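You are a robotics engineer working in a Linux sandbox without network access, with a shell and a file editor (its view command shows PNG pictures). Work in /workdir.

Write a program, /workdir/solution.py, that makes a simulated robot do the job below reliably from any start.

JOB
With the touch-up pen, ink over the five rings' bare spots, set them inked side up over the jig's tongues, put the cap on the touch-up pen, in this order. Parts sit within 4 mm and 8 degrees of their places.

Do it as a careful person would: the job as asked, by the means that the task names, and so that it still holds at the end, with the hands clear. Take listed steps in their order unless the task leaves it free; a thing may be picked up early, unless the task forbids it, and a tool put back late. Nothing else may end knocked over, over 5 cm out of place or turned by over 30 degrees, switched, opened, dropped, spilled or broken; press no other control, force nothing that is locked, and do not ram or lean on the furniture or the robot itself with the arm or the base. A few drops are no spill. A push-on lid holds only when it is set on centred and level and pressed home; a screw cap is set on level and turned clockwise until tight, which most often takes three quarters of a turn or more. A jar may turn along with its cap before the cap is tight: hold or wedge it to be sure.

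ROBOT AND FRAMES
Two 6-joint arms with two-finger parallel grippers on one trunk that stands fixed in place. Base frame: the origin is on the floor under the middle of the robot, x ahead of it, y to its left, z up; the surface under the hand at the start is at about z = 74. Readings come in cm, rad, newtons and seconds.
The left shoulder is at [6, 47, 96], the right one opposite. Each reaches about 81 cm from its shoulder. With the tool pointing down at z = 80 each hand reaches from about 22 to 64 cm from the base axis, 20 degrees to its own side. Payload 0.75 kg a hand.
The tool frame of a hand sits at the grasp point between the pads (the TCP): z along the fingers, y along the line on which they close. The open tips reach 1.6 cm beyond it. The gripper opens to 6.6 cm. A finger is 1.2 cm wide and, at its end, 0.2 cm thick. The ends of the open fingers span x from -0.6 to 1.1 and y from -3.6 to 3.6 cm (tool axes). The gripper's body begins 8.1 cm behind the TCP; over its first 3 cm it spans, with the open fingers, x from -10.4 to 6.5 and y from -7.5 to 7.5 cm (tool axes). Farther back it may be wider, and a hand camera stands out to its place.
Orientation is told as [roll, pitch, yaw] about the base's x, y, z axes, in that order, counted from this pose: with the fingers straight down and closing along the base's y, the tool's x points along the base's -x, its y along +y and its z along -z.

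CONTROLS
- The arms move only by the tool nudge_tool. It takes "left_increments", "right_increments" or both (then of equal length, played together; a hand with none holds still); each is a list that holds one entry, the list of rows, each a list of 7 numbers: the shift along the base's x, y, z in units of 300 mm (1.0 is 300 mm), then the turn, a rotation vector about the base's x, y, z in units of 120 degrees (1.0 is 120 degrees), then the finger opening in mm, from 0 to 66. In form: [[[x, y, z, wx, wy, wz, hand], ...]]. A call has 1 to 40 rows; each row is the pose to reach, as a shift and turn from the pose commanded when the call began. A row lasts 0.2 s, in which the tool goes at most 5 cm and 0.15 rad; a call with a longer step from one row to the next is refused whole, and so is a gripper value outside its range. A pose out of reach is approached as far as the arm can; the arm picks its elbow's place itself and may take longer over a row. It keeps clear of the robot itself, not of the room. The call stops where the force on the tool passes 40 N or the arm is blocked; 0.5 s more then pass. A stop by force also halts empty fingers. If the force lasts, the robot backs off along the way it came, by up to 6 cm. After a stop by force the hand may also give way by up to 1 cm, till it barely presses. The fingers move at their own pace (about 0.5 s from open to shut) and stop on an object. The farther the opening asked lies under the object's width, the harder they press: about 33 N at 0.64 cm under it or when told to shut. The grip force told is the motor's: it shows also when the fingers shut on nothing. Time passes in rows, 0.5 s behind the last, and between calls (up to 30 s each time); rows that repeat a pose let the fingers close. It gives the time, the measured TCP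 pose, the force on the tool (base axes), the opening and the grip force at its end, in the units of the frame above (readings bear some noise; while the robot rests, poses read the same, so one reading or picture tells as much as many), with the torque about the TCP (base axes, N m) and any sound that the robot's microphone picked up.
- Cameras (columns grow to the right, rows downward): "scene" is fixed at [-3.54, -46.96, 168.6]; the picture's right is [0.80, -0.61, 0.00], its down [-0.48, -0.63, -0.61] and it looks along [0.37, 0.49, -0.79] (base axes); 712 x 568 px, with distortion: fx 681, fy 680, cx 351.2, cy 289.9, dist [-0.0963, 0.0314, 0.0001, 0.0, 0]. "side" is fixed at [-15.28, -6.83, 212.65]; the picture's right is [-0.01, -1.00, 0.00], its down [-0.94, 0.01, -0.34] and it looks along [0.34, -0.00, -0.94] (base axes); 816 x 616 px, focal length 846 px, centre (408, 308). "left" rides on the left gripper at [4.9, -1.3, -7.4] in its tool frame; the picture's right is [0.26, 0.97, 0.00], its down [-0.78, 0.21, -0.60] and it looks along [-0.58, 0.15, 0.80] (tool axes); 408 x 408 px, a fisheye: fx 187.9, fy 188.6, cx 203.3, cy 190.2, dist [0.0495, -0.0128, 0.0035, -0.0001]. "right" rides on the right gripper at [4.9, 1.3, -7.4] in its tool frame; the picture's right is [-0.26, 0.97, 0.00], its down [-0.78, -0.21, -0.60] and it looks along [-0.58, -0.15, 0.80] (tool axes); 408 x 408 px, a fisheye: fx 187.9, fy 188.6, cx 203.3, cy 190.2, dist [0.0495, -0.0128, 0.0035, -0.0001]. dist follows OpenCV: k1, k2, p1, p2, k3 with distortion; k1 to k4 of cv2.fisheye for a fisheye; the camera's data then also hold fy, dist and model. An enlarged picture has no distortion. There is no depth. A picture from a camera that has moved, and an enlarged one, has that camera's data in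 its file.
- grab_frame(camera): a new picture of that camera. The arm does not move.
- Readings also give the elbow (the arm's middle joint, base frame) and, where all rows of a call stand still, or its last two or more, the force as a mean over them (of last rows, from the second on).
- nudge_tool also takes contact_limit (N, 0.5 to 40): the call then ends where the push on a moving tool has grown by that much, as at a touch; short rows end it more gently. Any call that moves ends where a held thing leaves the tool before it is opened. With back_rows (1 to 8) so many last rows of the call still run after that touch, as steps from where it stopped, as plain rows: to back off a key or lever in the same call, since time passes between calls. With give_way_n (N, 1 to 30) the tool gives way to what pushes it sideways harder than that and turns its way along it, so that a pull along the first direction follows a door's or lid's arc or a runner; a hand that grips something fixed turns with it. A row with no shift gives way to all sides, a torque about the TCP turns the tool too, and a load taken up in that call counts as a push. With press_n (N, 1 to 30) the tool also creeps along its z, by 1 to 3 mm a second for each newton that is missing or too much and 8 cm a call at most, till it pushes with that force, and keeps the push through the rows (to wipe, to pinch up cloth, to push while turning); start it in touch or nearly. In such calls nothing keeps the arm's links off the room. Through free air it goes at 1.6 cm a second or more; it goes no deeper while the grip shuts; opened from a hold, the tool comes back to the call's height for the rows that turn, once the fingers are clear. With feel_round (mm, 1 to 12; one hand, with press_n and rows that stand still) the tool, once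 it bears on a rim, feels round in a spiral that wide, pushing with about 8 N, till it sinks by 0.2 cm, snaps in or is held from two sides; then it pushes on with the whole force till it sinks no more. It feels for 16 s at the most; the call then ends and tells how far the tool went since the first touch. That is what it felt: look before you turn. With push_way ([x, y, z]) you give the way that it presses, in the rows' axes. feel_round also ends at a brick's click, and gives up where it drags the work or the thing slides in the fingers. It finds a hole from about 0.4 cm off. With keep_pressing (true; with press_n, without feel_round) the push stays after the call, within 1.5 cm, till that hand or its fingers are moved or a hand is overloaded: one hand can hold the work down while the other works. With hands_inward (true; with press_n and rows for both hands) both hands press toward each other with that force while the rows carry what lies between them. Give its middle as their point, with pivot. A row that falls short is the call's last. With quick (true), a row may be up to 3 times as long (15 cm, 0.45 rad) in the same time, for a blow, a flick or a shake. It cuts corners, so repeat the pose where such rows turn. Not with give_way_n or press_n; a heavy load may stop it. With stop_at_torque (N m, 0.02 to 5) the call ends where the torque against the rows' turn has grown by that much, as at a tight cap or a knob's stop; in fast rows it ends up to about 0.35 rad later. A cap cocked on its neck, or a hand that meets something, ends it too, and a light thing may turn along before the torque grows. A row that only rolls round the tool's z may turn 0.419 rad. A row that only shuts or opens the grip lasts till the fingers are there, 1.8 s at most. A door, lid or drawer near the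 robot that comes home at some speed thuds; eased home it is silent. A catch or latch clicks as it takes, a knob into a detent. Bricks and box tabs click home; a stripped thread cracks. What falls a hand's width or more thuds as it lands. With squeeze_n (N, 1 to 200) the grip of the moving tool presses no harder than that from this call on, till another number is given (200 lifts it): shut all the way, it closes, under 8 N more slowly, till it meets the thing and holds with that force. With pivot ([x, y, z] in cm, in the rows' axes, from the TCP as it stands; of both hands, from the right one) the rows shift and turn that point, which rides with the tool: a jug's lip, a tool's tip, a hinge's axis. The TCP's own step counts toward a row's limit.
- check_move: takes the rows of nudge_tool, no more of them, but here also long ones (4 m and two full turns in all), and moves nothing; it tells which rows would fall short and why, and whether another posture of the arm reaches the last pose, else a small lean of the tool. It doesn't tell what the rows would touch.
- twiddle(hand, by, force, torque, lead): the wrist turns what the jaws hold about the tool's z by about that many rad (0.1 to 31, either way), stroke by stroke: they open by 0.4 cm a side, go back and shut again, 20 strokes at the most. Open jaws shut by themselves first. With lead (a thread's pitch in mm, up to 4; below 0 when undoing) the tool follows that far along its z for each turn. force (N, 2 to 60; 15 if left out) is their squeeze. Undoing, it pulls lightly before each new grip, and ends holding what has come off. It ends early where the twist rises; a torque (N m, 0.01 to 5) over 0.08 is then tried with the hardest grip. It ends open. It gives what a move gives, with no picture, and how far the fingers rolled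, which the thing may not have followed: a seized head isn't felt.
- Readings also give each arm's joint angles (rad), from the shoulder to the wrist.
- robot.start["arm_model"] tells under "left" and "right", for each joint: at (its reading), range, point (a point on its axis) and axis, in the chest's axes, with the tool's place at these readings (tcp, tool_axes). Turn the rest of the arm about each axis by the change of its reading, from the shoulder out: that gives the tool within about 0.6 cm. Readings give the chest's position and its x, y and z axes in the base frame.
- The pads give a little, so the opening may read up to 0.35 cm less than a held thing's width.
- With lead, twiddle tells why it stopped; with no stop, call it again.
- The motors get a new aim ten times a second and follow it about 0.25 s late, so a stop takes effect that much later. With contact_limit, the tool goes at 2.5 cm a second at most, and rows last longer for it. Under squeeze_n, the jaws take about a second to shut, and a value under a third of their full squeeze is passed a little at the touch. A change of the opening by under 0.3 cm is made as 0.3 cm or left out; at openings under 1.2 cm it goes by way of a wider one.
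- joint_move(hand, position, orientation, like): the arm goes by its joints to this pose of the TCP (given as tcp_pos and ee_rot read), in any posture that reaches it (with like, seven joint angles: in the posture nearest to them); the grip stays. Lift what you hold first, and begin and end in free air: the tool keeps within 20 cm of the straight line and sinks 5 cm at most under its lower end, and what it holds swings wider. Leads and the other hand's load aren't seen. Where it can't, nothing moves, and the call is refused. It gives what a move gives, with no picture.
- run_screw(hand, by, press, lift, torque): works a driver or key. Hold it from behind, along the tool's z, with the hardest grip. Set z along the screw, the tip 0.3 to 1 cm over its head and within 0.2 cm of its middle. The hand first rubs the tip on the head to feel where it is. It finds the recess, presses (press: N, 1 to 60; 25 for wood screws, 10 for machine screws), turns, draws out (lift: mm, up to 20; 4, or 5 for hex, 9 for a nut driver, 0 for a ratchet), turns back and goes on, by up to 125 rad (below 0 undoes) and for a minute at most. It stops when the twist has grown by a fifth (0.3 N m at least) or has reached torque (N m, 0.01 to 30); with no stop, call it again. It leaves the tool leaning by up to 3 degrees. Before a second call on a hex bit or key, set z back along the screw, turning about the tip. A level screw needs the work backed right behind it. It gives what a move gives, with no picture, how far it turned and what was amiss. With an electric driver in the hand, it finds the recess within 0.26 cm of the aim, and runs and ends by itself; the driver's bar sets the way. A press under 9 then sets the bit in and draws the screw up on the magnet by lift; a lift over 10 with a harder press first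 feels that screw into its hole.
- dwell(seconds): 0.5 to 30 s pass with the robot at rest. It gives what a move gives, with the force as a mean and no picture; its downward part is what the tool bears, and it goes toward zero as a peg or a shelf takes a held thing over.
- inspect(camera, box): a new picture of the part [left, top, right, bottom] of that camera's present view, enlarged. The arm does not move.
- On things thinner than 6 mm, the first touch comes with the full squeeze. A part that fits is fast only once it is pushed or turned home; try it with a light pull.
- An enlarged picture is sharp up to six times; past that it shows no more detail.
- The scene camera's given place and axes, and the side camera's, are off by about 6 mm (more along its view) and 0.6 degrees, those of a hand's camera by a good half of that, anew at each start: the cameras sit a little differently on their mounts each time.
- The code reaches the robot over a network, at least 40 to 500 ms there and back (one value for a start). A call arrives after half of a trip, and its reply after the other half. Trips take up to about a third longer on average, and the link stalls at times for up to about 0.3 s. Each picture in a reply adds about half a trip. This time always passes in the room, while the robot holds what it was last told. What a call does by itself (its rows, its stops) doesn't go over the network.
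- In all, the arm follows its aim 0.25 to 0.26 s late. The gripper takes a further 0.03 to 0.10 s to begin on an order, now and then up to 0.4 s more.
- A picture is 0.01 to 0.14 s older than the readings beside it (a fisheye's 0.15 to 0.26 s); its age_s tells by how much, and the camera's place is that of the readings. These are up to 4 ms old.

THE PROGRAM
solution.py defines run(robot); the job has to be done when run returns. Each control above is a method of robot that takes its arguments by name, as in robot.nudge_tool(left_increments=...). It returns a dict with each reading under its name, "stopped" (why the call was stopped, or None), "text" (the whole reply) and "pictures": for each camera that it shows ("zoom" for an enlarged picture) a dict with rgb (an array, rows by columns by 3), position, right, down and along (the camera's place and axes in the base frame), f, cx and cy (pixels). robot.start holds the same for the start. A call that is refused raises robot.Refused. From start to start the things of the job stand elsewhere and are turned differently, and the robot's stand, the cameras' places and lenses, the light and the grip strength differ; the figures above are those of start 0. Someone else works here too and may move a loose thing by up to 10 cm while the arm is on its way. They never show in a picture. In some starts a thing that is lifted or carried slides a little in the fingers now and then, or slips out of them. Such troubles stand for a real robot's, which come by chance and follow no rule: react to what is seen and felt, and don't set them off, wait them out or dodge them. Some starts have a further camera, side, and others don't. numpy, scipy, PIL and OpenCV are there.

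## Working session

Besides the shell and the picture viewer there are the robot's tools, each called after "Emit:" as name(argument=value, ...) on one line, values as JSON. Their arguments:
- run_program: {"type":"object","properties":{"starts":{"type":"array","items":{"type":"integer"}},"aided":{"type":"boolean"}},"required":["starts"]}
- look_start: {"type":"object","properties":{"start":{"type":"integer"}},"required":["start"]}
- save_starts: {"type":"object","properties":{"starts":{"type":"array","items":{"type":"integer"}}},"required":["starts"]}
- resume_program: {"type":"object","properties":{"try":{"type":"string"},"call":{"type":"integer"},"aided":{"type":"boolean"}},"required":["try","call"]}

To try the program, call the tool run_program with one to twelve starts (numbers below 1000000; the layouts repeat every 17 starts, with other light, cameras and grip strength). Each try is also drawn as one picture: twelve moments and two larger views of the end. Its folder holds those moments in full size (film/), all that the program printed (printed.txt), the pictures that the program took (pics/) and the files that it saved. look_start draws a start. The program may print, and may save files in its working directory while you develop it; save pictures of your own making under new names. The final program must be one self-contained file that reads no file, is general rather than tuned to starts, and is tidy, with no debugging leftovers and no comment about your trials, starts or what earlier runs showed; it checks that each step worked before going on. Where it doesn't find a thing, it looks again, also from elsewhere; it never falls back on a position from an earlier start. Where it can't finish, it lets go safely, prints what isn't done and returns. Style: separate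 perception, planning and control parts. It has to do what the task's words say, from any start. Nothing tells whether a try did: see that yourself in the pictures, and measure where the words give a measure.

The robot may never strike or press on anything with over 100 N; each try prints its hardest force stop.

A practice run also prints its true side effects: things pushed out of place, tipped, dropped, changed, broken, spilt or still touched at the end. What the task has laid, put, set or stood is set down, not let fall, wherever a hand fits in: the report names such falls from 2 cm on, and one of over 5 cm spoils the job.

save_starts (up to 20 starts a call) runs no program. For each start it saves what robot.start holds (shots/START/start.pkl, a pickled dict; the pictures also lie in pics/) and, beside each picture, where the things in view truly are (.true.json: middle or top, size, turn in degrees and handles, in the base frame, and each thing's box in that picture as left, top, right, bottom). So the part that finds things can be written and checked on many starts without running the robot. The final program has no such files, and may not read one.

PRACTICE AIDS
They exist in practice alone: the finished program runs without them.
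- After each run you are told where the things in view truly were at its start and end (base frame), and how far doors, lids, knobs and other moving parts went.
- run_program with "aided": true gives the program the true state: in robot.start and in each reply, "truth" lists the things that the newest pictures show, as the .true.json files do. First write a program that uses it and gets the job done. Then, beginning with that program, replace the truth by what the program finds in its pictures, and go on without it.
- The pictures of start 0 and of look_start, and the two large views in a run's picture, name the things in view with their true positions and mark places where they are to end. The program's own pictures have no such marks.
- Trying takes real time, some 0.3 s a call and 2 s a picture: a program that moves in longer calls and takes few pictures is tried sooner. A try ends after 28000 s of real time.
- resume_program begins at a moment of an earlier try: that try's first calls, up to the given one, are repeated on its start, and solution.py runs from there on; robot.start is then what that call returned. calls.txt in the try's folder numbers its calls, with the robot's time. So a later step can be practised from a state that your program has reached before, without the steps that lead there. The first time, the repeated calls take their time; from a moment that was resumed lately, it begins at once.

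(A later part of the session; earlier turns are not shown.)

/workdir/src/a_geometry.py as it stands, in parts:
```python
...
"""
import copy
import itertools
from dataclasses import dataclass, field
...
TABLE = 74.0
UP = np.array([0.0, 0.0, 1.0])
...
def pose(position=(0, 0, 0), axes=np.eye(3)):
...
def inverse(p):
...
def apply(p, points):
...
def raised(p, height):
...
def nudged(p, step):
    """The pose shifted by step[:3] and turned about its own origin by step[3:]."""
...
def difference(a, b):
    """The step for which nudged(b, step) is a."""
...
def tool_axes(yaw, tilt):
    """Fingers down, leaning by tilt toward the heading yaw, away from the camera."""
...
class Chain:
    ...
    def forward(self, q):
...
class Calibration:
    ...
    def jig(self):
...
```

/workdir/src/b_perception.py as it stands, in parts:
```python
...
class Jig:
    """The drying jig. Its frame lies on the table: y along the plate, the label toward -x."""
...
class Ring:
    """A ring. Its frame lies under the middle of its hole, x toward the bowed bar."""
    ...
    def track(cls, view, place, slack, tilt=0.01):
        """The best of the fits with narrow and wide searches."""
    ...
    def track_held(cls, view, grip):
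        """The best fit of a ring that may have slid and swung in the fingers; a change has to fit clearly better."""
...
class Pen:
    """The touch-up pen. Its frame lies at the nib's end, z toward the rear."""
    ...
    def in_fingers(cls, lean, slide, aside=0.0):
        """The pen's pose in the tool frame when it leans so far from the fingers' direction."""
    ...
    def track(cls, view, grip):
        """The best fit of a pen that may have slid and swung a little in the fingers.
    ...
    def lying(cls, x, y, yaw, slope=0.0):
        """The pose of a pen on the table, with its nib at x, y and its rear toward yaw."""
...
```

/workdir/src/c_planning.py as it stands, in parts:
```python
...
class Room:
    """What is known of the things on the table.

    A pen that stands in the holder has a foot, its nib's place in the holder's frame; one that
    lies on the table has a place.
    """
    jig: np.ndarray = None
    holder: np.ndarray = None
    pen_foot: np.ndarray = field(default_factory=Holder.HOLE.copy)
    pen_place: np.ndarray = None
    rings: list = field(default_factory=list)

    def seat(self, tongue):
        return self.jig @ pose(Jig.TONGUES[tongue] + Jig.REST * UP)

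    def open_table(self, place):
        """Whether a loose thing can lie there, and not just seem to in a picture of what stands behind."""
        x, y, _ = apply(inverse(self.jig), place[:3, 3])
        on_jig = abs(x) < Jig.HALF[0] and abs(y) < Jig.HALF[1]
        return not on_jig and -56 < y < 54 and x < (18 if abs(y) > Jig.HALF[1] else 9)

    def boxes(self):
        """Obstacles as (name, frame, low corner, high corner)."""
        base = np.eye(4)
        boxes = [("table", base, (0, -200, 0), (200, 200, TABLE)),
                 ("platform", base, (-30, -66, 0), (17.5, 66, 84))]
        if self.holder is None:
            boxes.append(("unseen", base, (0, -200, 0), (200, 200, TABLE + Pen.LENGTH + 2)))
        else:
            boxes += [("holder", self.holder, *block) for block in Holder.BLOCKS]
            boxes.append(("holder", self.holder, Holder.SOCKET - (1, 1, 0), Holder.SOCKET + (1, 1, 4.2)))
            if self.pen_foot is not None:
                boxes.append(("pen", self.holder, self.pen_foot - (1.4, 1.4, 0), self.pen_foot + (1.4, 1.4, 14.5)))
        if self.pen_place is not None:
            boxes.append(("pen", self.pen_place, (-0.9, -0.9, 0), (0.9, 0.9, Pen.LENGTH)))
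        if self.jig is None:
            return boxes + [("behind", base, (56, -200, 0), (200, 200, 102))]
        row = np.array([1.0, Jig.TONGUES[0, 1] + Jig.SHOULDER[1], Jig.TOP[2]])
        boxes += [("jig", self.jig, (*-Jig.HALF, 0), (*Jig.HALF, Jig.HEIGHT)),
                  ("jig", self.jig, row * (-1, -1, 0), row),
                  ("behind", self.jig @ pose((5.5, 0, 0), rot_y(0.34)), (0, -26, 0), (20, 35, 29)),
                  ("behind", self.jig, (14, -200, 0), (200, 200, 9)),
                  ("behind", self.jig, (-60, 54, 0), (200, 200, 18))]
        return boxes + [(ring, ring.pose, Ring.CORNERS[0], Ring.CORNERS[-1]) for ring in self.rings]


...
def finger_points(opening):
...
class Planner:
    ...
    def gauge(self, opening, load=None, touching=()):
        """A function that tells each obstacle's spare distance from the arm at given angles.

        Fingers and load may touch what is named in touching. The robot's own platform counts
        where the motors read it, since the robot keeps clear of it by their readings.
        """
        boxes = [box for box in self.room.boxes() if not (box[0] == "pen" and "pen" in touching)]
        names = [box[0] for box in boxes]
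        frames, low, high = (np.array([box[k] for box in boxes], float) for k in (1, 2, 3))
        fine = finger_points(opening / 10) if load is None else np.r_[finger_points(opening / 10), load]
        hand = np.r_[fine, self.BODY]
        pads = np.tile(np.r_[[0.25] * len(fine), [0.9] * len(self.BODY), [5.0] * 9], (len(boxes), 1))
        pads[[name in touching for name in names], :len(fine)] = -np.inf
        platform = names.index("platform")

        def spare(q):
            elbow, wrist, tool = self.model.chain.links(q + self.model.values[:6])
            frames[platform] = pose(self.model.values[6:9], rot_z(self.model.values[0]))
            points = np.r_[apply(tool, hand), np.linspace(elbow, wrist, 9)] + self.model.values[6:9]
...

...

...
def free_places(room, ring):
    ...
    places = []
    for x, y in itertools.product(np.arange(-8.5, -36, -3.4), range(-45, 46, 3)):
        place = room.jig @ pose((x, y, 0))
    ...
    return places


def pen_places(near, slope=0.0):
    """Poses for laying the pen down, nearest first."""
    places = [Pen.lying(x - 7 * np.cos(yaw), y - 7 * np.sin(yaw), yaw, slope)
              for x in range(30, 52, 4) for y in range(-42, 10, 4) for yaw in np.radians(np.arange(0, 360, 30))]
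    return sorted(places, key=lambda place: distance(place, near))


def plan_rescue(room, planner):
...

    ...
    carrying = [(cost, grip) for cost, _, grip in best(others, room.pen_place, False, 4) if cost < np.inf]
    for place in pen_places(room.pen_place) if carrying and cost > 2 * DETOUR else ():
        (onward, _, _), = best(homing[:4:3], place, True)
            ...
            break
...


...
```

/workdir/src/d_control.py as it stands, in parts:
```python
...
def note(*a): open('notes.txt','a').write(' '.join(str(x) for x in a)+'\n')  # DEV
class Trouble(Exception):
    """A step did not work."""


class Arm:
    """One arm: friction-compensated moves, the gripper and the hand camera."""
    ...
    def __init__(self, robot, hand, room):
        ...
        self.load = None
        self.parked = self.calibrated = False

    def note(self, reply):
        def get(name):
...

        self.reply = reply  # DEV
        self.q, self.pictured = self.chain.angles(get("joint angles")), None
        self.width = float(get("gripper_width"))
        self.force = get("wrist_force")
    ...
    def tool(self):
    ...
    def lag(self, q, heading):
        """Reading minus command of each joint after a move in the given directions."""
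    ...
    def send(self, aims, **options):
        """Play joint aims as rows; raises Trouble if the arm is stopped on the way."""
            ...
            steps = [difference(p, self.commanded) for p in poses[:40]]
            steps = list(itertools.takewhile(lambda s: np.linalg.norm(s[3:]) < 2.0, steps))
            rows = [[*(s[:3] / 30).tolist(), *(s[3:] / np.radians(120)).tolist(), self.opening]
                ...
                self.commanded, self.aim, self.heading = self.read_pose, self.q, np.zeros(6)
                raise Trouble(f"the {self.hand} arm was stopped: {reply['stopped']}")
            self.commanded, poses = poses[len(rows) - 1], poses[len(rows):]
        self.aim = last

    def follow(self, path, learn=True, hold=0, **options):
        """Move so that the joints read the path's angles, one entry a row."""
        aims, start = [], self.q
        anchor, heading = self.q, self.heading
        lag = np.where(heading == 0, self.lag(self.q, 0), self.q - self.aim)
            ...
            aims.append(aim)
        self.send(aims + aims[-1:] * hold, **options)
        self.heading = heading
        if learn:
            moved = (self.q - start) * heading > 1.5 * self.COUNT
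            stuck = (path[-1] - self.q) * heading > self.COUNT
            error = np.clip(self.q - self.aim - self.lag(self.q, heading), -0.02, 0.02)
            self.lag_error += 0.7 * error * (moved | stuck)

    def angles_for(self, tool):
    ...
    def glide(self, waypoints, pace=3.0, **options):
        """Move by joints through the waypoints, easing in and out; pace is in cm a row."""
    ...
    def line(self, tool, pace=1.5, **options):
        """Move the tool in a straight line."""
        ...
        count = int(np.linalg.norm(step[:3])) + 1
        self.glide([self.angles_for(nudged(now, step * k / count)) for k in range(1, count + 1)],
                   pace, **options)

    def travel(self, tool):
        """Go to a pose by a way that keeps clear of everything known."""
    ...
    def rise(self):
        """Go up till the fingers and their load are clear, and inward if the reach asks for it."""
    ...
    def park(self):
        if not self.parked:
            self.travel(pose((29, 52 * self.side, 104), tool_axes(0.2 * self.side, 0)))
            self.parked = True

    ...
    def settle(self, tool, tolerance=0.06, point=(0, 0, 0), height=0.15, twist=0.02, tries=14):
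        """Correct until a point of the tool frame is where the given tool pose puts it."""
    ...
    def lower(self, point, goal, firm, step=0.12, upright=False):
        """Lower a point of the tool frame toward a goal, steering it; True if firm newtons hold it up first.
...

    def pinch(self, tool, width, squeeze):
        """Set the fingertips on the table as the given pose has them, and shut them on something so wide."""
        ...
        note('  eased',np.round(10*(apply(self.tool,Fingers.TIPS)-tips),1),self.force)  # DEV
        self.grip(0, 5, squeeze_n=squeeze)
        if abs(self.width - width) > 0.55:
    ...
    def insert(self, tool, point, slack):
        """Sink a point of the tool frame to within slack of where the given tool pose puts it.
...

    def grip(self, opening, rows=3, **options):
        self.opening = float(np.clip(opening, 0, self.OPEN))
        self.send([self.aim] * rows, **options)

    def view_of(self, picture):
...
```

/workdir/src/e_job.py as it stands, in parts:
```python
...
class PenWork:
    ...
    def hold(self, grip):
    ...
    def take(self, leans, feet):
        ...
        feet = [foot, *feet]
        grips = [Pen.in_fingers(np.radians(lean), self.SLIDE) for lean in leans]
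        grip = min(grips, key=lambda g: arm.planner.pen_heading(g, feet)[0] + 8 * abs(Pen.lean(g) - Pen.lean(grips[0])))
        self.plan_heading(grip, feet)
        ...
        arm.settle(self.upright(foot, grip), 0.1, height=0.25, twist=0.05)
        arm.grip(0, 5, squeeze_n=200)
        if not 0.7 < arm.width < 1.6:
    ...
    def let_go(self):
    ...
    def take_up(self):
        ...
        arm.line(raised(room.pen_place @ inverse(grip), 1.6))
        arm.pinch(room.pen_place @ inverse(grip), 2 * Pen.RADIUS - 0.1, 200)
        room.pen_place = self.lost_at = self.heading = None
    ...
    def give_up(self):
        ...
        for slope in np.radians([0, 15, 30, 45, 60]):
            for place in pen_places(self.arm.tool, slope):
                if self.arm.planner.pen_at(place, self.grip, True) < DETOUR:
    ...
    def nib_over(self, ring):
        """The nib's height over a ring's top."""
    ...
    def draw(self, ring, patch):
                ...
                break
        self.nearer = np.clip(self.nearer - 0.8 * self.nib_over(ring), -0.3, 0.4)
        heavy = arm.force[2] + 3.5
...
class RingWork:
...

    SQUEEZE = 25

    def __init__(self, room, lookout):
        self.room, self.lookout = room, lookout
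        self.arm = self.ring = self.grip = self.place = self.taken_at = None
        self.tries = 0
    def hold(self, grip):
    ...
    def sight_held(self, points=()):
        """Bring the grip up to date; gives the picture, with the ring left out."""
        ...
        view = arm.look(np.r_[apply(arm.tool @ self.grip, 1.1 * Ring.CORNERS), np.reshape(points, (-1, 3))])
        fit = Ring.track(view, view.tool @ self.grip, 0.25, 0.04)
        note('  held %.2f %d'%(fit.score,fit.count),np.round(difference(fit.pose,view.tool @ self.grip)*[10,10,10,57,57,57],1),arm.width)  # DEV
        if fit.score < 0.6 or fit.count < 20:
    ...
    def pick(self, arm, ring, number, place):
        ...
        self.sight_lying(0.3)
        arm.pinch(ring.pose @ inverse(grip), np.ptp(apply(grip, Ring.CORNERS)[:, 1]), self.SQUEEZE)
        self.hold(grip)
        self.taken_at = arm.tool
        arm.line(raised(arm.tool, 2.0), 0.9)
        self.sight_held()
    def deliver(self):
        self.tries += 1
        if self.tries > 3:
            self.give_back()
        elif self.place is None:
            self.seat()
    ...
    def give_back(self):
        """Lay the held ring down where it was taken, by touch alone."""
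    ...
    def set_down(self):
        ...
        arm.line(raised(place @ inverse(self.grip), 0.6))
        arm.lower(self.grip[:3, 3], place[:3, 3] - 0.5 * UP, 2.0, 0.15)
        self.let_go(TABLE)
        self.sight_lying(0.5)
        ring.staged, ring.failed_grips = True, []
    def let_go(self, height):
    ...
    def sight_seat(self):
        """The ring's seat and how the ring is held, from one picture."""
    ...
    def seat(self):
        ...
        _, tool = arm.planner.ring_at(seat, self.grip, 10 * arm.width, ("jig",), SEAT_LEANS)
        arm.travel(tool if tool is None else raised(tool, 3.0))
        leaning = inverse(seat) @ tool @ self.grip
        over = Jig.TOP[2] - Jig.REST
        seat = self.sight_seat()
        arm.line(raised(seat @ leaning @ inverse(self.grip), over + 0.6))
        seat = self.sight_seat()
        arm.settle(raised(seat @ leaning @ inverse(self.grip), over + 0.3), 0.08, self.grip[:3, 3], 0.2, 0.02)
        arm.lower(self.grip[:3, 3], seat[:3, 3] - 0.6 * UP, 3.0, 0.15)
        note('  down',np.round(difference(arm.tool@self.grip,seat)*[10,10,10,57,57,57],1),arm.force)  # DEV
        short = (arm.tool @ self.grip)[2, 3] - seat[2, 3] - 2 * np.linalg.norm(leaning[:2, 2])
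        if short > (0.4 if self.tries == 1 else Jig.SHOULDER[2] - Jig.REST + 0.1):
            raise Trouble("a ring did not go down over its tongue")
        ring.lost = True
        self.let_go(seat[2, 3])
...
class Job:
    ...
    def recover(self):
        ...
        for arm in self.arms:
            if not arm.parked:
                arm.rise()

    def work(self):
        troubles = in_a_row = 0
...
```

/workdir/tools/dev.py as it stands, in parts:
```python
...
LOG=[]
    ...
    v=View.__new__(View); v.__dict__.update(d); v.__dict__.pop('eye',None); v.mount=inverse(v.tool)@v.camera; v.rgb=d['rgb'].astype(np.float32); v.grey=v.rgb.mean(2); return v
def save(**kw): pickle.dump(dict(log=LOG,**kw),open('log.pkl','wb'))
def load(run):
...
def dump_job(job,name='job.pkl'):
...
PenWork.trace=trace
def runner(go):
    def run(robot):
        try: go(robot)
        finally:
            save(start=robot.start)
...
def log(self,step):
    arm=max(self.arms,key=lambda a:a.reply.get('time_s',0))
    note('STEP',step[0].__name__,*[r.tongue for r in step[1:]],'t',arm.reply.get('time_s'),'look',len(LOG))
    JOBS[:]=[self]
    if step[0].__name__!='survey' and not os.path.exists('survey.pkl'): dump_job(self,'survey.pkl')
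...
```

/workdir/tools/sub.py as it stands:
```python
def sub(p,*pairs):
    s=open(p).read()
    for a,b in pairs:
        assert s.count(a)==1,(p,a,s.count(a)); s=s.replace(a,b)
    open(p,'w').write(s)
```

View /tmp/m.png

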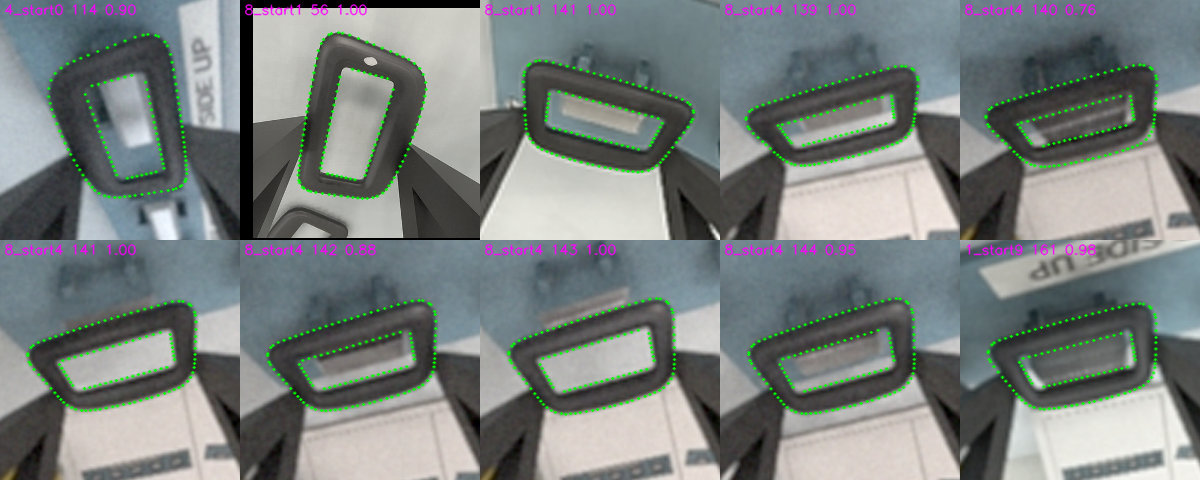

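```bash
cd /workdir; python - <<'E'
import sys; sys.path.insert(0,'tools')
from sub import sub
sub('src/d_control.py',
('''        self.parked = self.calibrated = False
''','''        self.parked = self.calibrated = self.adrift = False
'''),
('''        self.q, self.pictured = self.chain.angles(get("joint angles")), None
''','''        self.readings = get("joint angles")
        self.q, self.pictured = self.chain.angles(self.readings), None
'''),
('''np.linalg.norm(s[3:]) < 2.0, steps))''','''np.linalg.norm(s[3:]) < 1.4, steps))'''),
('''                raise Trouble(f"the {self.hand} arm was stopped: {reply['stopped']}")
''','''                raise Trouble(f"the {self.hand} arm was stopped: {reply['stopped']}")
            if "out of reach" in reply["text"]:
                note('  SHORT',[l for l in reply['text'].split('\\n') if 'out of reach' in l],len(rows),self.q,np.round(last,2))  # DEV
                self.aim, self.heading, self.adrift = self.q - self.lag(self.q, 0), np.zeros(6), True
                self.commanded = self.chain.forward(self.aim)
                raise Trouble(f"the {self.hand} arm fell short of a pose")
'''),
('''    def follow(self, path, learn=True, hold=0, **options):
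''','''    def anchor(self):
        """Tell the robot the commanded pose outright; after a move that fell short it is only guessed."""
        if self.adrift:
            angles = Rotation.from_matrix(self.commanded[:3, :3] @ tool_axes(0, 0).T).as_euler("xyz")
            with contextlib.suppress(self.robot.Refused):
                self.note(self.robot.joint_move(hand=self.hand, position=self.commanded[:3, 3].tolist(),
                                                orientation=angles.tolist(), like=self.readings.tolist()))
                self.adrift = False
                note('  anchored',self.q-self.aim)  # DEV

    def follow(self, path, hold=0, **options):
'''),
('''        self.send(aims + aims[-1:] * hold, **options)
        self.heading = heading
        if learn:
            moved = (self.q - start) * heading > 1.5 * self.COUNT
            stuck = (path[-1] - self.q) * heading > self.COUNT
            error = np.clip(self.q - self.aim - self.lag(self.q, heading), -0.02, 0.02)
            self.lag_error += 0.7 * error * (moved | stuck)
''','''        was=dict(hand=self.hand,q0=self.q,aim0=self.aim,h0=self.heading,err=self.lag_error.copy(),path=np.array(path),aims=np.array(aims),who=[f.name for f in __import__('traceback').extract_stack()][-5:-1])  # DEV
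        self.send(aims + aims[-1:] * hold, **options)
        MOVES.append(dict(was,q1=self.q,h1=heading,miss=self.tool[:3,3]-self.model.tool(path[-1])[:3,3],force=self.force,t=self.reply['time_s']))  # DEV
        self.heading = heading
        moved = (self.q - start) * heading > 1.5 * self.COUNT
        stuck = (path[-1] - self.q) * heading > self.COUNT
        error = np.clip(self.q - self.aim - self.lag(self.q, heading), -0.02, 0.02)
        self.lag_error += 0.7 * error * (moved | stuck)
'''),
('''class Trouble(Exception):''','''MOVES=[]  # DEV
class Trouble(Exception):'''),
('''            self.travel(pose((29, 52 * self.side, 104), tool_axes(0.2 * self.side, 0)))
''','''            ahead = 29 if self.load is None else self.planner.room.jig[0, 3] + Room.FRONT_EDGE + 10
            self.travel(pose((ahead, 52 * self.side, 104), tool_axes(0.2 * self.side, 0)))
'''))
sub('src/a_geometry.py',('import copy\n','import contextlib\nimport copy\n'))
sub('src/c_planning.py',
('''    rings: list = field(default_factory=list)

    def seat(''','''    rings: list = field(default_factory=list)

    # The table's front edge and left end, in the frame of the jig that is screwed onto it.
    FRONT_EDGE, LEFT_END = -28.6, 50.0

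    def seat('''),
('''        return not on_jig and -56 < y < 54 and x < (18 if abs(y) > Jig.HALF[1] else 9)
''','''        return not on_jig and -56 < y < self.LEFT_END and self.FRONT_EDGE < x < (18 if abs(y) > Jig.HALF[1] else 9)
'''),
('''                  ("behind", self.jig, (-60, 54, 0), (200, 200, 18))]
''','''                  ("behind", self.jig, (-60, self.LEFT_END + 4, 0), (200, 200, 18)),
                  ("drop", self.jig, (-200, -200, -200), (self.FRONT_EDGE, 200, 200))]
'''),
('''        Fingers and load may touch what is named in touching. The robot's own platform counts
        where the motors read it, since the robot keeps clear of it by their readings.
''','''        Fingers and load may touch what is named in touching. Only the load has to keep from the
        drop before the table. The robot's own platform counts where the motors read it, since
        the robot keeps clear of it by their readings.
'''),
('''        fine = finger_points(opening / 10) if load is None else np.r_[finger_points(opening / 10), load]
''','''        load = np.zeros((0, 3)) if load is None else load
        fine = np.r_[load, finger_points(opening / 10)]
'''),
('''        platform = names.index("platform")
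''','''        pads[[name == "drop" for name in names], len(load):] = -np.inf
        platform = names.index("platform")
'''),
('''itertools.product(np.arange(-8.5, -36, -3.4), range(-45, 46, 3)):''','''itertools.product(np.linspace(-8.5, room.FRONT_EDGE + 4.4, 6), range(-45, 46, 3)):'''),
('''def pen_places(near, slope=0.0):
    """Poses for laying the pen down, nearest first."""
    places = [Pen.lying(x - 7 * np.cos(yaw), y - 7 * np.sin(yaw), yaw, slope)
              for x in range(30, 52, 4) for y''','''def pen_places(room, near, slope=0.0):
    """Poses for laying the pen down, nearest first."""
    places = [Pen.lying(x - 7 * np.cos(yaw), y - 7 * np.sin(yaw), yaw, slope)
              for x in room.jig[0, 3] + np.arange(-20, 4, 4) for y'''),
('for place in pen_places(room.pen_place) if','for place in pen_places(room, room.pen_place) if'),
)
sub('src/e_job.py',
('for place in pen_places(self.arm.tool, slope):','for place in pen_places(self.room, self.arm.tool, slope):'),
('''        grips = [Pen.in_fingers(np.radians(lean), self.SLIDE) for lean in leans]
''','''        grips = [Pen.in_fingers(np.radians(lean), self.SLIDE, 0.15 * (lean > 25)) for lean in leans]
'''),
('''self.nib_over(ring), -0.3, 0.4)''','''self.nib_over(ring), -0.4, 0.4)'''),
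('''    SQUEEZE = 25

''',''),
('''np.ptp(apply(grip, Ring.CORNERS)[:, 1]), self.SQUEEZE)
        self.hold(grip)
        self.taken_at = arm.tool
''','''np.ptp(apply(grip, Ring.CORNERS)[:, 1]))
        self.hold(grip)
        self.taken_at, self.first_grip = arm.tool, grip
'''),
('2 * Pen.RADIUS - 0.1, 200)','2 * Pen.RADIUS - 0.1)'),
('arm.grip(0, 5, squeeze_n=200)','arm.grip(0, 5)'),
('self.arm = self.ring = self.grip = self.place = self.taken_at = None','self.arm = self.ring = self.grip = self.first_grip = self.place = self.taken_at = None'),
('''        fit = Ring.track(view, view.tool @ self.grip, 0.25, 0.04)
''','''        fit = Ring.track_held(view, self.grip)
'''),
('''        if self.tries > 3:
            self.give_back()
''','''        if self.tries > 3 or np.linalg.norm(difference(self.grip, self.first_grip)[3:]) > 0.3:
            self.give_back()
'''),
('''        arm.lower(self.grip[:3, 3], place[:3, 3] - 0.5 * UP, 2.0, 0.15)
        self.let_go(TABLE)
''','''        if not arm.lower(self.grip[:3, 3], place[:3, 3] - 0.8 * UP, 2.0, 0.15):
            self.tries = np.inf
            raise Trouble("the table was not felt under a ring")
        self.let_go(TABLE)
'''),
('''        arm.travel(tool if tool is None else raised(tool, 3.0))
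        leaning = inverse(seat) @ tool @ self.grip
        over = Jig.TOP[2] - Jig.REST
        seat = self.sight_seat()
        arm.line(raised(seat @ leaning @ inverse(self.grip), over + 0.6))
        seat = self.sight_seat()
        arm.settle(raised(seat @ leaning @ inverse(self.grip), over + 0.3), 0.08, self.grip[:3, 3], 0.2, 0.02)
        arm.lower(self.grip[:3, 3], seat[:3, 3] - 0.6 * UP, 3.0, 0.15)
        note('  down',np.round(difference(arm.tool@self.grip,seat)*[10,10,10,57,57,57],1),arm.force)  # DEV
        short = (arm.tool @ self.grip)[2, 3] - seat[2, 3] - 2 * np.linalg.norm(leaning[:2, 2])
        if short > (0.4 if self.tries == 1 else Jig.SHOULDER[2] - Jig.REST + 0.1):
            raise Trouble("a ring did not go down over its tongue")
''','''        arm.travel(tool if tool is None else raised(tool, 3.6))
        leaning = inverse(seat) @ tool @ self.grip
        over = Jig.TOP[2] - Jig.REST + 2 * np.linalg.norm(leaning[:2, 2])
        seat = self.sight_seat()
        arm.settle(raised(seat @ leaning @ inverse(self.grip), over + 1.6), 0.25, self.grip[:3, 3], 0.7, 0.03, 4)
        arm.lower(self.grip[:3, 3], seat[:3, 3] + (over + 0.5) * UP, 8.0, 0.3, True)
        seat = self.sight_seat()
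        arm.settle(raised(seat @ leaning @ inverse(self.grip), over + 0.3), 0.08, self.grip[:3, 3], 0.25, 0.02)
        arm.lower(self.grip[:3, 3], seat[:3, 3] - 0.6 * UP, 3.0, 0.15)
        self.sight_held()
        miss = difference(arm.tool @ self.grip, seat)
        note('  down',np.round(miss*[10,10,10,57,57,57],1),arm.force)  # DEV
        short, tilt = miss[2] - 2 * np.linalg.norm(leaning[:2, 2]), np.linalg.norm(miss[3:5])
        if (short > (0.4 if self.tries == 1 else Jig.SHOULDER[2] - Jig.REST + 0.1)
                or np.linalg.norm(miss[:2]) > 0.45 or tilt > 0.3):
            raise Trouble("a ring did not go down over its tongue")
'''),
('''            if not arm.parked:
                arm.rise()
''','''            if not arm.parked:
                arm.rise()
                arm.anchor()
'''))
sub('src/d_control.py',
('def pinch(self, tool, width, squeeze):','def pinch(self, tool, width):'),
('self.grip(0, 5, squeeze_n=squeeze)','self.grip(0, 5)'),
('''    def grip(self, opening, rows=3, **options):
        self.opening = float(np.clip(opening, 0, self.OPEN))
        self.send([self.aim] * rows, **options)
''','''    def grip(self, opening, rows=3):
        self.opening = float(np.clip(opening, 0, self.OPEN))
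        self.send([self.aim] * rows)
'''))
sub('tools/dev.py',
("def save(**kw): pickle.dump(dict(log=LOG,**kw)","def save(**kw): pickle.dump(dict(log=LOG,moves=d_control.MOVES,**kw)"),
('''def runner(go):
    def run(robot):
        try: go(robot)
''','''class Counted:
    n=0
    def __init__(s,r): s.r=r; s.start=r.start; s.Refused=r.Refused
    def __getattr__(s,name):
        f=getattr(s.r,name)
        def g(**k):
            out=f(**k); Counted.n+=1; return out
        return g
def runner(go):
    def run(robot):
        try: go(Counted(robot))
'''),
("""'look',len(LOG))
""","""'look',len(LOG),'call',Counted.n)
    if step[0].__name__!='survey': dump_job(self,'job%d.pkl'%Counted.n)
"""))
E
grep -n 'options' src/d_control.py; cat tools/plansim.py; cat > tools/exp.py <<'E'
from dev import *
import e_job
run=runner(e_job.run)
E
ls -la runs/041_start9/survey.pkl; df -h . | tail -1; du -sh runs
```

```text
70:    def send(self, aims, **options):
84:                reply = self.robot.nudge_tool(**{f"{self.hand}_increments": [rows]}, **options)
111:    def follow(self, path, hold=0, **options):
127:        self.send(aims + aims[-1:] * hold, **options)
141:    def glide(self, waypoints, pace=3.0, **options):
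149:        self.follow(np.stack([np.interp(gone, marks, column) for column in points.T], 1), **options)
151:    def line(self, tool, pace=1.5, **options):
157:                   pace, **options)
"""offline: plan all carries of each layout with perfect execution"""
import sys,json,glob; sys.path.insert(0,'/workdir/tools')
from dev import *
def layout(s):
    T={}
    for f in glob.glob(f'/workdir/shots/{s}/pics/*.true.json'):
        d=json.load(open(f)); d=d if isinstance(d,list) else d.get('things',d)
        for t in d: T[(t['name'],round(t['centre'][0]),round(t['centre'][1]))]=t
    g=lambda n:[t for k,t in T.items() if k[0]==n]
    return g('drying jig')[0],g('pen holder')[0],g('coated ring')
class R: pass
def make(s,rng=None):
    r=R(); r.start=pickle.load(open(f'/workdir/shots/{s}/start.pkl','rb')); job=Job(r); room=job.room
    j,h,rs=layout(s)
    room.jig=flat_pose(*j['centre'][:2],0); room.holder=flat_pose(*h['centre'][:2],D(h['yaw']))
    order=np.arange(5) if rng is None else rng.permutation(5)
    room.rings=[Part(p,np.r_[Ring.SPOTS[k],.5],int(k)) for k,p in sorted(zip(order,ring_truth(rs)),key=lambda e:e[1][1,3])]
    return job
def simulate(job):
    room=job.room; P=[a.planner for a in job.arms]; out=[]; ok=True
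    def carry(r,pp):
        t=time.time(); plan=plan_carry(room,P,r,pp)
        if plan is None: out.append('r%d:NONE(%d,%d)'%(r.tongue,*r.pose[:2,3])); return False
        p,k,place=plan; to=room.seat(r.tongue) if place is None else place
        c=p.ring_at(r.pose,*p.GRIPS[k][1:],('table',r))[0]; c2=p.ring_at(to,*p.GRIPS[k][1:],('table','jig',r),SEAT_LEANS if place is None else (0,))[0]
        out.append('r%d%s%d%s[%.0f,%.0f]'%(r.tongue,'LR'[P.index(p)],k,'' if place is None else '(%d,%d)'%tuple(place[:2,3]),c,c2))
        r.pose=to; r.seated=place is None; return True
    for r in room.rings:
        for n in range(4):
            if P[1].nib_on(r.pose,PEN_GRIP)[0]<=DETOUR or not carry(r,P[1]) or n==0 and P[1].nib_on(r.pose,PEN_GRIP)[0]<np.inf: break
    room.pen_foot=None
    costs=[P[1].nib_on(r.pose,PEN_GRIP)[0] for r in room.rings]; out.append('ink'+str(np.round(costs,1))); ok=np.isfinite(costs).all()
    room.pen_foot=Holder.HOLE
    for n in range(16):
        todo=sorted((r for r in room.rings if not r.seated),key=lambda r:r.troubles)
        if todo and not carry(todo[0],None): todo[0].troubles+=1
    return ok and not todo,' '.join(out)
if __name__=='__main__':
    for s in map(int,sys.argv[1:]):
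        t=time.time(); print(s,*simulate(make(s,np.random.default_rng(s))),'%.0fs'%(time.time()-t),flush=True)
-rw-r--r-- 1 agent agent 1021341 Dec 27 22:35 runs/041_start9/survey.pkl
/dev/vda        252G  4.7G   77G   6% /
3.2G	runs
```

```bash
cd /workdir; sed -i 's/, \*\*options//' src/d_control.py; python - <<'E'
import sys; sys.path.insert(0,'tools')
from sub import sub
sub('src/d_control.py',('''        self.glide([self.angles_for(nudged(now, step * k / count)) for k in range(1, count + 1)],
                   pace)''','''        self.glide([self.angles_for(nudged(now, step * k / count)) for k in range(1, count + 1)], pace)'''))
E
nproc; seq 0 16 | OMP_NUM_THREADS=1 xargs -P 4 -n 1 python tools/plansim.py 2>&1 | sort -n
```

```text
2
0 True r2L19(34,-2)[0,0] ink[0.6 0.5 0.4 0.1 0.2] r1R10[1,4] r4R7[1,0] r0L19[0,1] r3L20[1,1] r2L19[0,0] 5s
1 True r1L19(33,1)[0,0] r4L8(39,-5)[1,0] r0L19(36,10)[0,0] ink[0.  0.  0.2 0.2 0. ] r3L13[1,1] r2L19[0,1] r1L19[0,1] r4R9[1,2] r0L19[0,1] 6s
2 True r2L7(27,5)[0,0] r0L2(36,-7)[1,0] ink[0.5 0.4 0.1 0.2 0.3] r3R10[2,3] r1L20[0,1] r4R8[0,1] r2L7[0,1] r0L2[0,1] 6s
3 True r3L7(34,0)[0,0] r4L0(40,-3)[0,1] r2L7(34,12)[0,0] ink[0.4 0.4 0.2 0.2 0.1] r0L4[2,1] r1L6[0,1] r3L7(43,15)[0,0] r3L5[1,4] r4R3[0,2] r2L3[1,0] 6s
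4 True r1L19(34,0)[0,0] r2L8(40,-3)[0,1] r4L19(34,9)[0,0] ink[0.6 1.  0.2 0.2 0. ] r3R7(34,-15)[0,0] r3L5[1,4] r0R15(43,6)[2,0] r0L7[0,1] r1L20[0,1] r2L3[0,0] r4R3[0,2] 7s
5 True r4L7(36,-1)[0,0] ink[1.1 0.4 0.1 1.8 0.2] r0R9(39,8)[3,0] r0L19[0,1] r1L21[0,1] r2L7[0,1] r3L7[0,1] r4R8[0,1] 4s
6 True r2L19(33,6)[0,0] ink[0.3 0.1 0.  3.2 0.1] r3L2[0,1] r0L19[0,1] r4L22[1,3] r1L7[0,1] r2L19[0,0] 4s
7 True r2L19(30,-3)[0,0] r4L2(39,-6)[1,0] r1L19(33,9)[0,0] ink[0.2 0.1 0.3 0.2 0. ] r3L20[0,1] r0L20[0,1] r2L19[0,0] r4R7[0,1] r1L19[0,1] 6s
8 True r0L18(34,2)[0,0] r3L20(34,-7)[1,0] ink[0.3 0.3 0.1 0.1 0.3] r2:NONE(43,-16) r4R7[0,1] r1L19[0,1] r0L19[0,1] r3L20[0,1] r2R8(31,-1)[0,0] r2L19[0,0] 5s
9 True r0L19(34,1)[0,0] r4L6(40,-2)[0,0] ink[0.5 0.2 0.4 0.2 0.2] r2R13(34,-17)[0,0] r2L5[2,1] r1R13(46,-8)[0,0] r1L4[0,1] r3R4[1,2] r0L20[0,1] r4R3[0,0] 6s
10 True r0L7(27,5)[0,0] r2L13(33,11)[0,0] ink[0.4 0.2 0.1 0.2 0. ] r4R8[1,1] r1L14[0,2] r3L7[0,1] r0L7[0,1] r2L19[0,1] 4s
11 True r1L18(28,6)[0,0] r4L6(34,9)[0,0] ink[0.3 0.  1.5 0.1 0. ] r0R19(25,-9)[1,1] r0L18[0,1] r2L20[1,1] r3L19[1,0] r1L19[0,1] r4L7[0,1] 6s
12 True r1L6(36,-4)[0,0] ink[2.5 0.2 0.  3.3 0.2] r0R3(30,11)[3,0] r0L19[0,1] r4R2[0,1] r2L7[0,1] r3L12[0,1] r1L20[0,1] 4s
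13 True r3L2(32,-9)[0,0] r0L13(29,9)[0,0] ink[0.2 0.7 1.7 0.4 0. ] r4L20[0,1] r2L19[0,1] r1L7[0,1] r3L2[0,1] r0L19[0,1] 6s
14 True r3L7(29,-1)[0,0] r0L18(35,-4)[0,0] ink[0.5 0.1 0.  0.3 0.3] r2R9(29,14)[1,0] r2L19[0,1] r1L20[1,1] r4L4[1,3] r3L2[1,1] r0L2[0,1] 7s
15 True r3L3(35,-10)[2,0] ink[0.4 0.1 0.2 0.  0.4] r1R7(29,-7)[0,0] r1L2[0,1] r4R7[0,1] r0L19[0,1] r2R10[2,2] r3R8[0,1] 5s
16 True r4L7(29,2)[0,0] r0L20(29,-7)[0,0] ink[0.6 0.5 0.2 0.2 0.4] r2R9[1,3] r1R2(38,5)[0,0] r1L20[0,1] r3R8[1,1] r4R7[0,1] r0L20[0,1] 5s
```

Emit:
run_program(starts=[9,4,3], aided=true)

```text
start 9: the program crashed; ended at 0 s after 0 calls; force stops 0; side effects: none; picture: runs/043_start9/film.png
truly, at the start (base frame, cm): touch-up pen middle [51.4, -29.2, 81.7], turned -83.0 degrees; drying jig middle [58.4, 4.0, 75.5], turned -90.0 degrees; coated ring middle [50.3, 31.6, 74.2], turned 134.0 degrees; coated ring middle [35.1, -8.3, 74.2], turned 23.0 degrees; coated ring middle [47.7, 16.5, 74.2], turned -54.0 degrees; coated ring middle [38.6, -18.7, 74.2], turned 105.0 degrees; coated ring middle [45.1, -9.3, 74.2], turned 59.0 degrees; pen holder middle [51.1, -25.9, 77.3], turned -83.0 degrees; pen cap middle [50.8, -23.1, 76.5], turned -83.0 degrees; ring bundle middle [54.6, -64.0, 76.1], turned -75.0 degrees
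truly, at the end (base frame, cm): touch-up pen middle [51.4, -29.2, 81.7], turned -83.0 degrees; drying jig middle [58.4, 4.0, 75.5], turned -90.0 degrees; coated ring middle [50.3, 31.6, 74.2], turned 134.0 degrees; coated ring middle [35.1, -8.3, 74.2], turned 23.0 degrees; coated ring middle [47.7, 16.5, 74.2], turned -54.0 degrees; coated ring middle [38.6, -18.7, 74.2], turned 105.0 degrees; coated ring middle [45.1, -9.3, 74.2], turned 59.0 degrees; pen holder middle [51.1, -25.9, 77.3], turned -83.0 degrees; pen cap middle [50.8, -23.1, 76.5], turned -83.0 degrees; ring bundle middle [54.6, -64.0, 76.1], turned -75.0 degrees
Traceback (most recent call last):
  File "/workdir/src/e_job.py", line 776, in run
    job.work()
    ~~~~~~~~^^
  File "/workdir/src/e_job.py", line 741, in work
    step[0](*step[1:])
    ~~~~~~~^^^^^^^^^^^
  File "/workdir/src/e_job.py", line 151, in survey
    self.views += self.calibrate(arm)
                  ~~~~~~~~~~~~~~^^^^^
  File "/workdir/src/e_job.py", line 50, in calibrate
    model = self.use(arm).model
            ~~~~~~~~^^^^^
  File "/workdir/src/e_job.py", line 23, in use
    other.park()
    ~~~~~~~~~~^^
  File "/workdir/src/d_control.py", line 175, in park
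    self.travel(pose((ahead, 52 * self.side, 104), tool_axes(0.2 * self.side, 0)))
    ~~~~~~~~~~~^^^^^^^^^^^^^^^^^^^^^^^^^^^^^^^^^^^^^^^^^^^^^^^^^^^^^^^^^^^^^^^^^^^
  File "/workdir/src/d_control.py", line 163, in travel
    self.glide(way, hold=1)
    ~~~~~~~~~~^^^^^^^^^^^^^
TypeError: Arm.glide() got an unexpected keyword argument 'hold'

During handling of the above exception, another exception occurred:

Traceback (most recent call last):
  File "/workdir/tools/dev.py", line 103, in run
    try: go(Counted(robot))
         ~~^^^^^^^^^^^^^^^^
  File "/workdir/src/e_job.py", line 778, in run
    job.finish()
    ~~~~~~~~~~^^
  File "/workdir/src/e_job.py", line 761, in finish
    arm.park()
    ~~~~~~~~^^
  File "/workdir/src/d_control.py", line 175, in park
    self.travel(pose((ahead, 52 * self.side, 104), tool_axes(0.2 * self.side, 0)))
    ~~~~~~~~~~~^^^^^^^^^^^^^^^^^^^^^^^^^^^^^^^^^^^^^^^^^^^^^^^^^^^^^^^^^^^^^^^^^^^
  File "/workdir/src/d_control.py", line 163, in travel
    self.glide(way, hold=1)
    ~~~~~~~~~~^^^^^^^^^^^^^
TypeError: Arm.glide() got an unexpected keyword argument 'hold'

start 4: the program crashed; ended at 0 s after 0 calls; force stops 0; side effects: none; picture: runs/043_start4/film.png
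truly, at the start (base frame, cm): touch-up pen middle [47.7, -17.9, 81.7], turned -88.0 degrees; drying jig middle [58.3, 9.0, 75.5], turned -90.0 degrees; coated ring middle [39.8, 23.6, 74.2], turned -165.0 degrees; coated ring middle [43.2, 32.1, 74.2], turned -41.0 degrees; coated ring middle [62.2, -17.6, 74.2], turned 123.0 degrees; coated ring middle [48.5, 21.1, 74.2], turned 46.0 degrees; coated ring middle [37.6, -26.3, 74.2], turned -109.0 degrees; pen cap middle [47.6, -11.8, 76.5], turned -88.0 degrees; pen holder middle [47.7, -14.6, 77.3], turned -88.0 degrees
truly, at the end (base frame, cm): touch-up pen middle [47.7, -17.9, 81.7], turned -88.0 degrees; drying jig middle [58.3, 9.0, 75.5], turned -90.0 degrees; coated ring middle [39.8, 23.6, 74.2], turned -165.0 degrees; coated ring middle [43.2, 32.1, 74.2], turned -41.0 degrees; coated ring middle [62.2, -17.6, 74.2], turned 123.0 degrees; coated ring middle [48.5, 21.1, 74.2], turned 46.0 degrees; coated ring middle [37.6, -26.3, 74.2], turned -109.0 degrees; pen cap middle [47.6, -11.8, 76.5], turned -88.0 degrees; pen holder middle [47.7, -14.6, 77.3], turned -88.0 degrees
Traceback (most recent call last):
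  File "/workdir/src/e_job.py", line 776, in run
    job.work()
    ~~~~~~~~^^
  File "/workdir/src/e_job.py", line 741, in work
    step[0](*step[1:])
    ~~~~~~~^^^^^^^^^^^
  File "/workdir/src/e_job.py", line 151, in survey
    self.views += self.calibrate(arm)
                  ~~~~~~~~~~~~~~^^^^^
  File "/workdir/src/e_job.py", line 50, in calibrate
    model = self.use(arm).model
            ~~~~~~~~^^^^^
  File "/workdir/src/e_job.py", line 23, in use
    other.park()
    ~~~~~~~~~~^^
  File "/workdir/src/d_control.py", line 175, in park
    self.travel(pose((ahead, 52 * self.side, 104), tool_axes(0.2 * self.side, 0)))
    ~~~~~~~~~~~^^^^^^^^^^^^^^^^^^^^^^^^^^^^^^^^^^^^^^^^^^^^^^^^^^^^^^^^^^^^^^^^^^^
  File "/workdir/src/d_control.py", line 163, in travel
    self.glide(way, hold=1)
    ~~~~~~~~~~^^^^^^^^^^^^^
TypeError: Arm.glide() got an unexpected keyword argument 'hold'

During handling of the above exception, another exception occurred:

Traceback (most recent call last):
  File "/workdir/tools/dev.py", line 103, in run
    try: go(Counted(robot))
         ~~^^^^^^^^^^^^^^^^
  File "/workdir/src/e_job.py", line 778, in run
    job.finish()
    ~~~~~~~~~~^^
  File "/workdir/src/e_job.py", line 761, in finish
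    arm.park()
    ~~~~~~~~^^
  File "/workdir/src/d_control.py", line 175, in park
    self.travel(pose((ahead, 52 * self.side, 104), tool_axes(0.2 * self.side, 0)))
    ~~~~~~~~~~~^^^^^^^^^^^^^^^^^^^^^^^^^^^^^^^^^^^^^^^^^^^^^^^^^^^^^^^^^^^^^^^^^^^
  File "/workdir/src/d_control.py", line 163, in travel
    self.glide(way, hold=1)
    ~~~~~~~~~~^^^^^^^^^^^^^
TypeError: Arm.glide() got an unexpected keyword argument 'hold'

start 3: the program crashed; ended at 0 s after 0 calls; force stops 0; side effects: none; picture: runs/043_start3/film.png
truly, at the start (base frame, cm): touch-up pen middle [47.0, -24.5, 81.7], turned -71.0 degrees; drying jig middle [58.4, 9.0, 75.5], turned -90.0 degrees; coated ring middle [37.8, 25.2, 74.2], turned -122.0 degrees; coated ring middle [42.5, 38.6, 74.2], turned -178.0 degrees; coated ring middle [40.8, 8.9, 74.2], turned 122.0 degrees; coated ring middle [46.3, 19.4, 74.2], turned -150.0 degrees; coated ring middle [37.3, -11.0, 74.2], turned 162.0 degrees; pen cap middle [45.1, -18.6, 76.5], turned -71.0 degrees; pen holder middle [46.1, -21.3, 77.3], turned -71.0 degrees; drying leaflet middle [79.6, 21.3, 87.3], turned -97.0 degrees
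truly, at the end (base frame, cm): touch-up pen middle [47.0, -24.5, 81.7], turned -71.0 degrees; drying jig middle [58.4, 9.0, 75.5], turned -90.0 degrees; coated ring middle [37.8, 25.2, 74.2], turned -122.0 degrees; coated ring middle [42.5, 38.6, 74.2], turned -178.0 degrees; coated ring middle [40.8, 8.9, 74.2], turned 122.0 degrees; coated ring middle [46.3, 19.4, 74.2], turned -150.0 degrees; coated ring middle [37.3, -11.0, 74.2], turned 162.0 degrees; pen cap middle [45.1, -18.6, 76.5], turned -71.0 degrees; pen holder middle [46.1, -21.3, 77.3], turned -71.0 degrees; drying leaflet middle [79.6, 21.3, 87.3], turned -97.0 degrees
Traceback (most recent call last):
  File "/workdir/src/e_job.py", line 776, in run
    job.work()
    ~~~~~~~~^^
  File "/workdir/src/e_job.py", line 741, in work
    step[0](*step[1:])
    ~~~~~~~^^^^^^^^^^^
  File "/workdir/src/e_job.py", line 151, in survey
    self.views += self.calibrate(arm)
                  ~~~~~~~~~~~~~~^^^^^
  File "/workdir/src/e_job.py", line 50, in calibrate
    model = self.use(arm).model
            ~~~~~~~~^^^^^
  File "/workdir/src/e_job.py", line 23, in use
    other.park()
    ~~~~~~~~~~^^
  File "/workdir/src/d_control.py", line 175, in park
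    self.travel(pose((ahead, 52 * self.side, 104), tool_axes(0.2 * self.side, 0)))
    ~~~~~~~~~~~^^^^^^^^^^^^^^^^^^^^^^^^^^^^^^^^^^^^^^^^^^^^^^^^^^^^^^^^^^^^^^^^^^^
  File "/workdir/src/d_control.py", line 163, in travel
    self.glide(way, hold=1)
    ~~~~~~~~~~^^^^^^^^^^^^^
TypeError: Arm.glide() got an unexpected keyword argument 'hold'

During handling of the above exception, another exception occurred:

Traceback (most recent call last):
  File "/workdir/tools/dev.py", line 103, in run
    try: go(Counted(robot))
         ~~^^^^^^^^^^^^^^^^
  File "/workdir/src/e_job.py", line 778, in run
    job.finish()
    ~~~~~~~~~~^^
  File "/workdir/src/e_job.py", line 761, in finish
    arm.park()
    ~~~~~~~~^^
  File "/workdir/src/d_control.py", line 175, in park
    self.travel(pose((ahead, 52 * self.side, 104), tool_axes(0.2 * self.side, 0)))
    ~~~~~~~~~~~^^^^^^^^^^^^^^^^^^^^^^^^^^^^^^^^^^^^^^^^^^^^^^^^^^^^^^^^^^^^^^^^^^^
  File "/workdir/src/d_control.py", line 163, in travel
    self.glide(way, hold=1)
    ~~~~~~~~~~^^^^^^^^^^^^^
TypeError: Arm.glide() got an unexpected keyword argument 'hold'
```

```bash
cd /workdir; python - <<'E'
import sys; sys.path.insert(0,'tools')
from sub import sub
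sub('src/d_control.py',('def glide(self, waypoints, pace=3.0):','def glide(self, waypoints, pace=3.0, hold=0):'),
('for column in points.T], 1))','for column in points.T], 1), hold)'))
E
cat > /tmp/smoke.py <<'E'
import sys; sys.path.insert(0,'/workdir/tools')
from dev import *
import os; os.chdir('/tmp')
class R:
    class Refused(Exception): pass
    start=pickle.load(open('/workdir/shots/0/start.pkl','rb'))
    def nudge_tool(s,**k): return dict(s.start,stopped=None,text='')
    def joint_move(s,**k): return dict(s.start,stopped=None,text='')
a=Arm(R(),'right',Room()); a.park(); a.line(raised(a.tool,1)); a.grip(3); a.adrift=True; a.anchor(); a.settle(raised(a.tool,1)); print('ok')
E
python /tmp/smoke.py; python -m pyflakes --version
```

```text
ok
python3.13: No module named pyflakes
```

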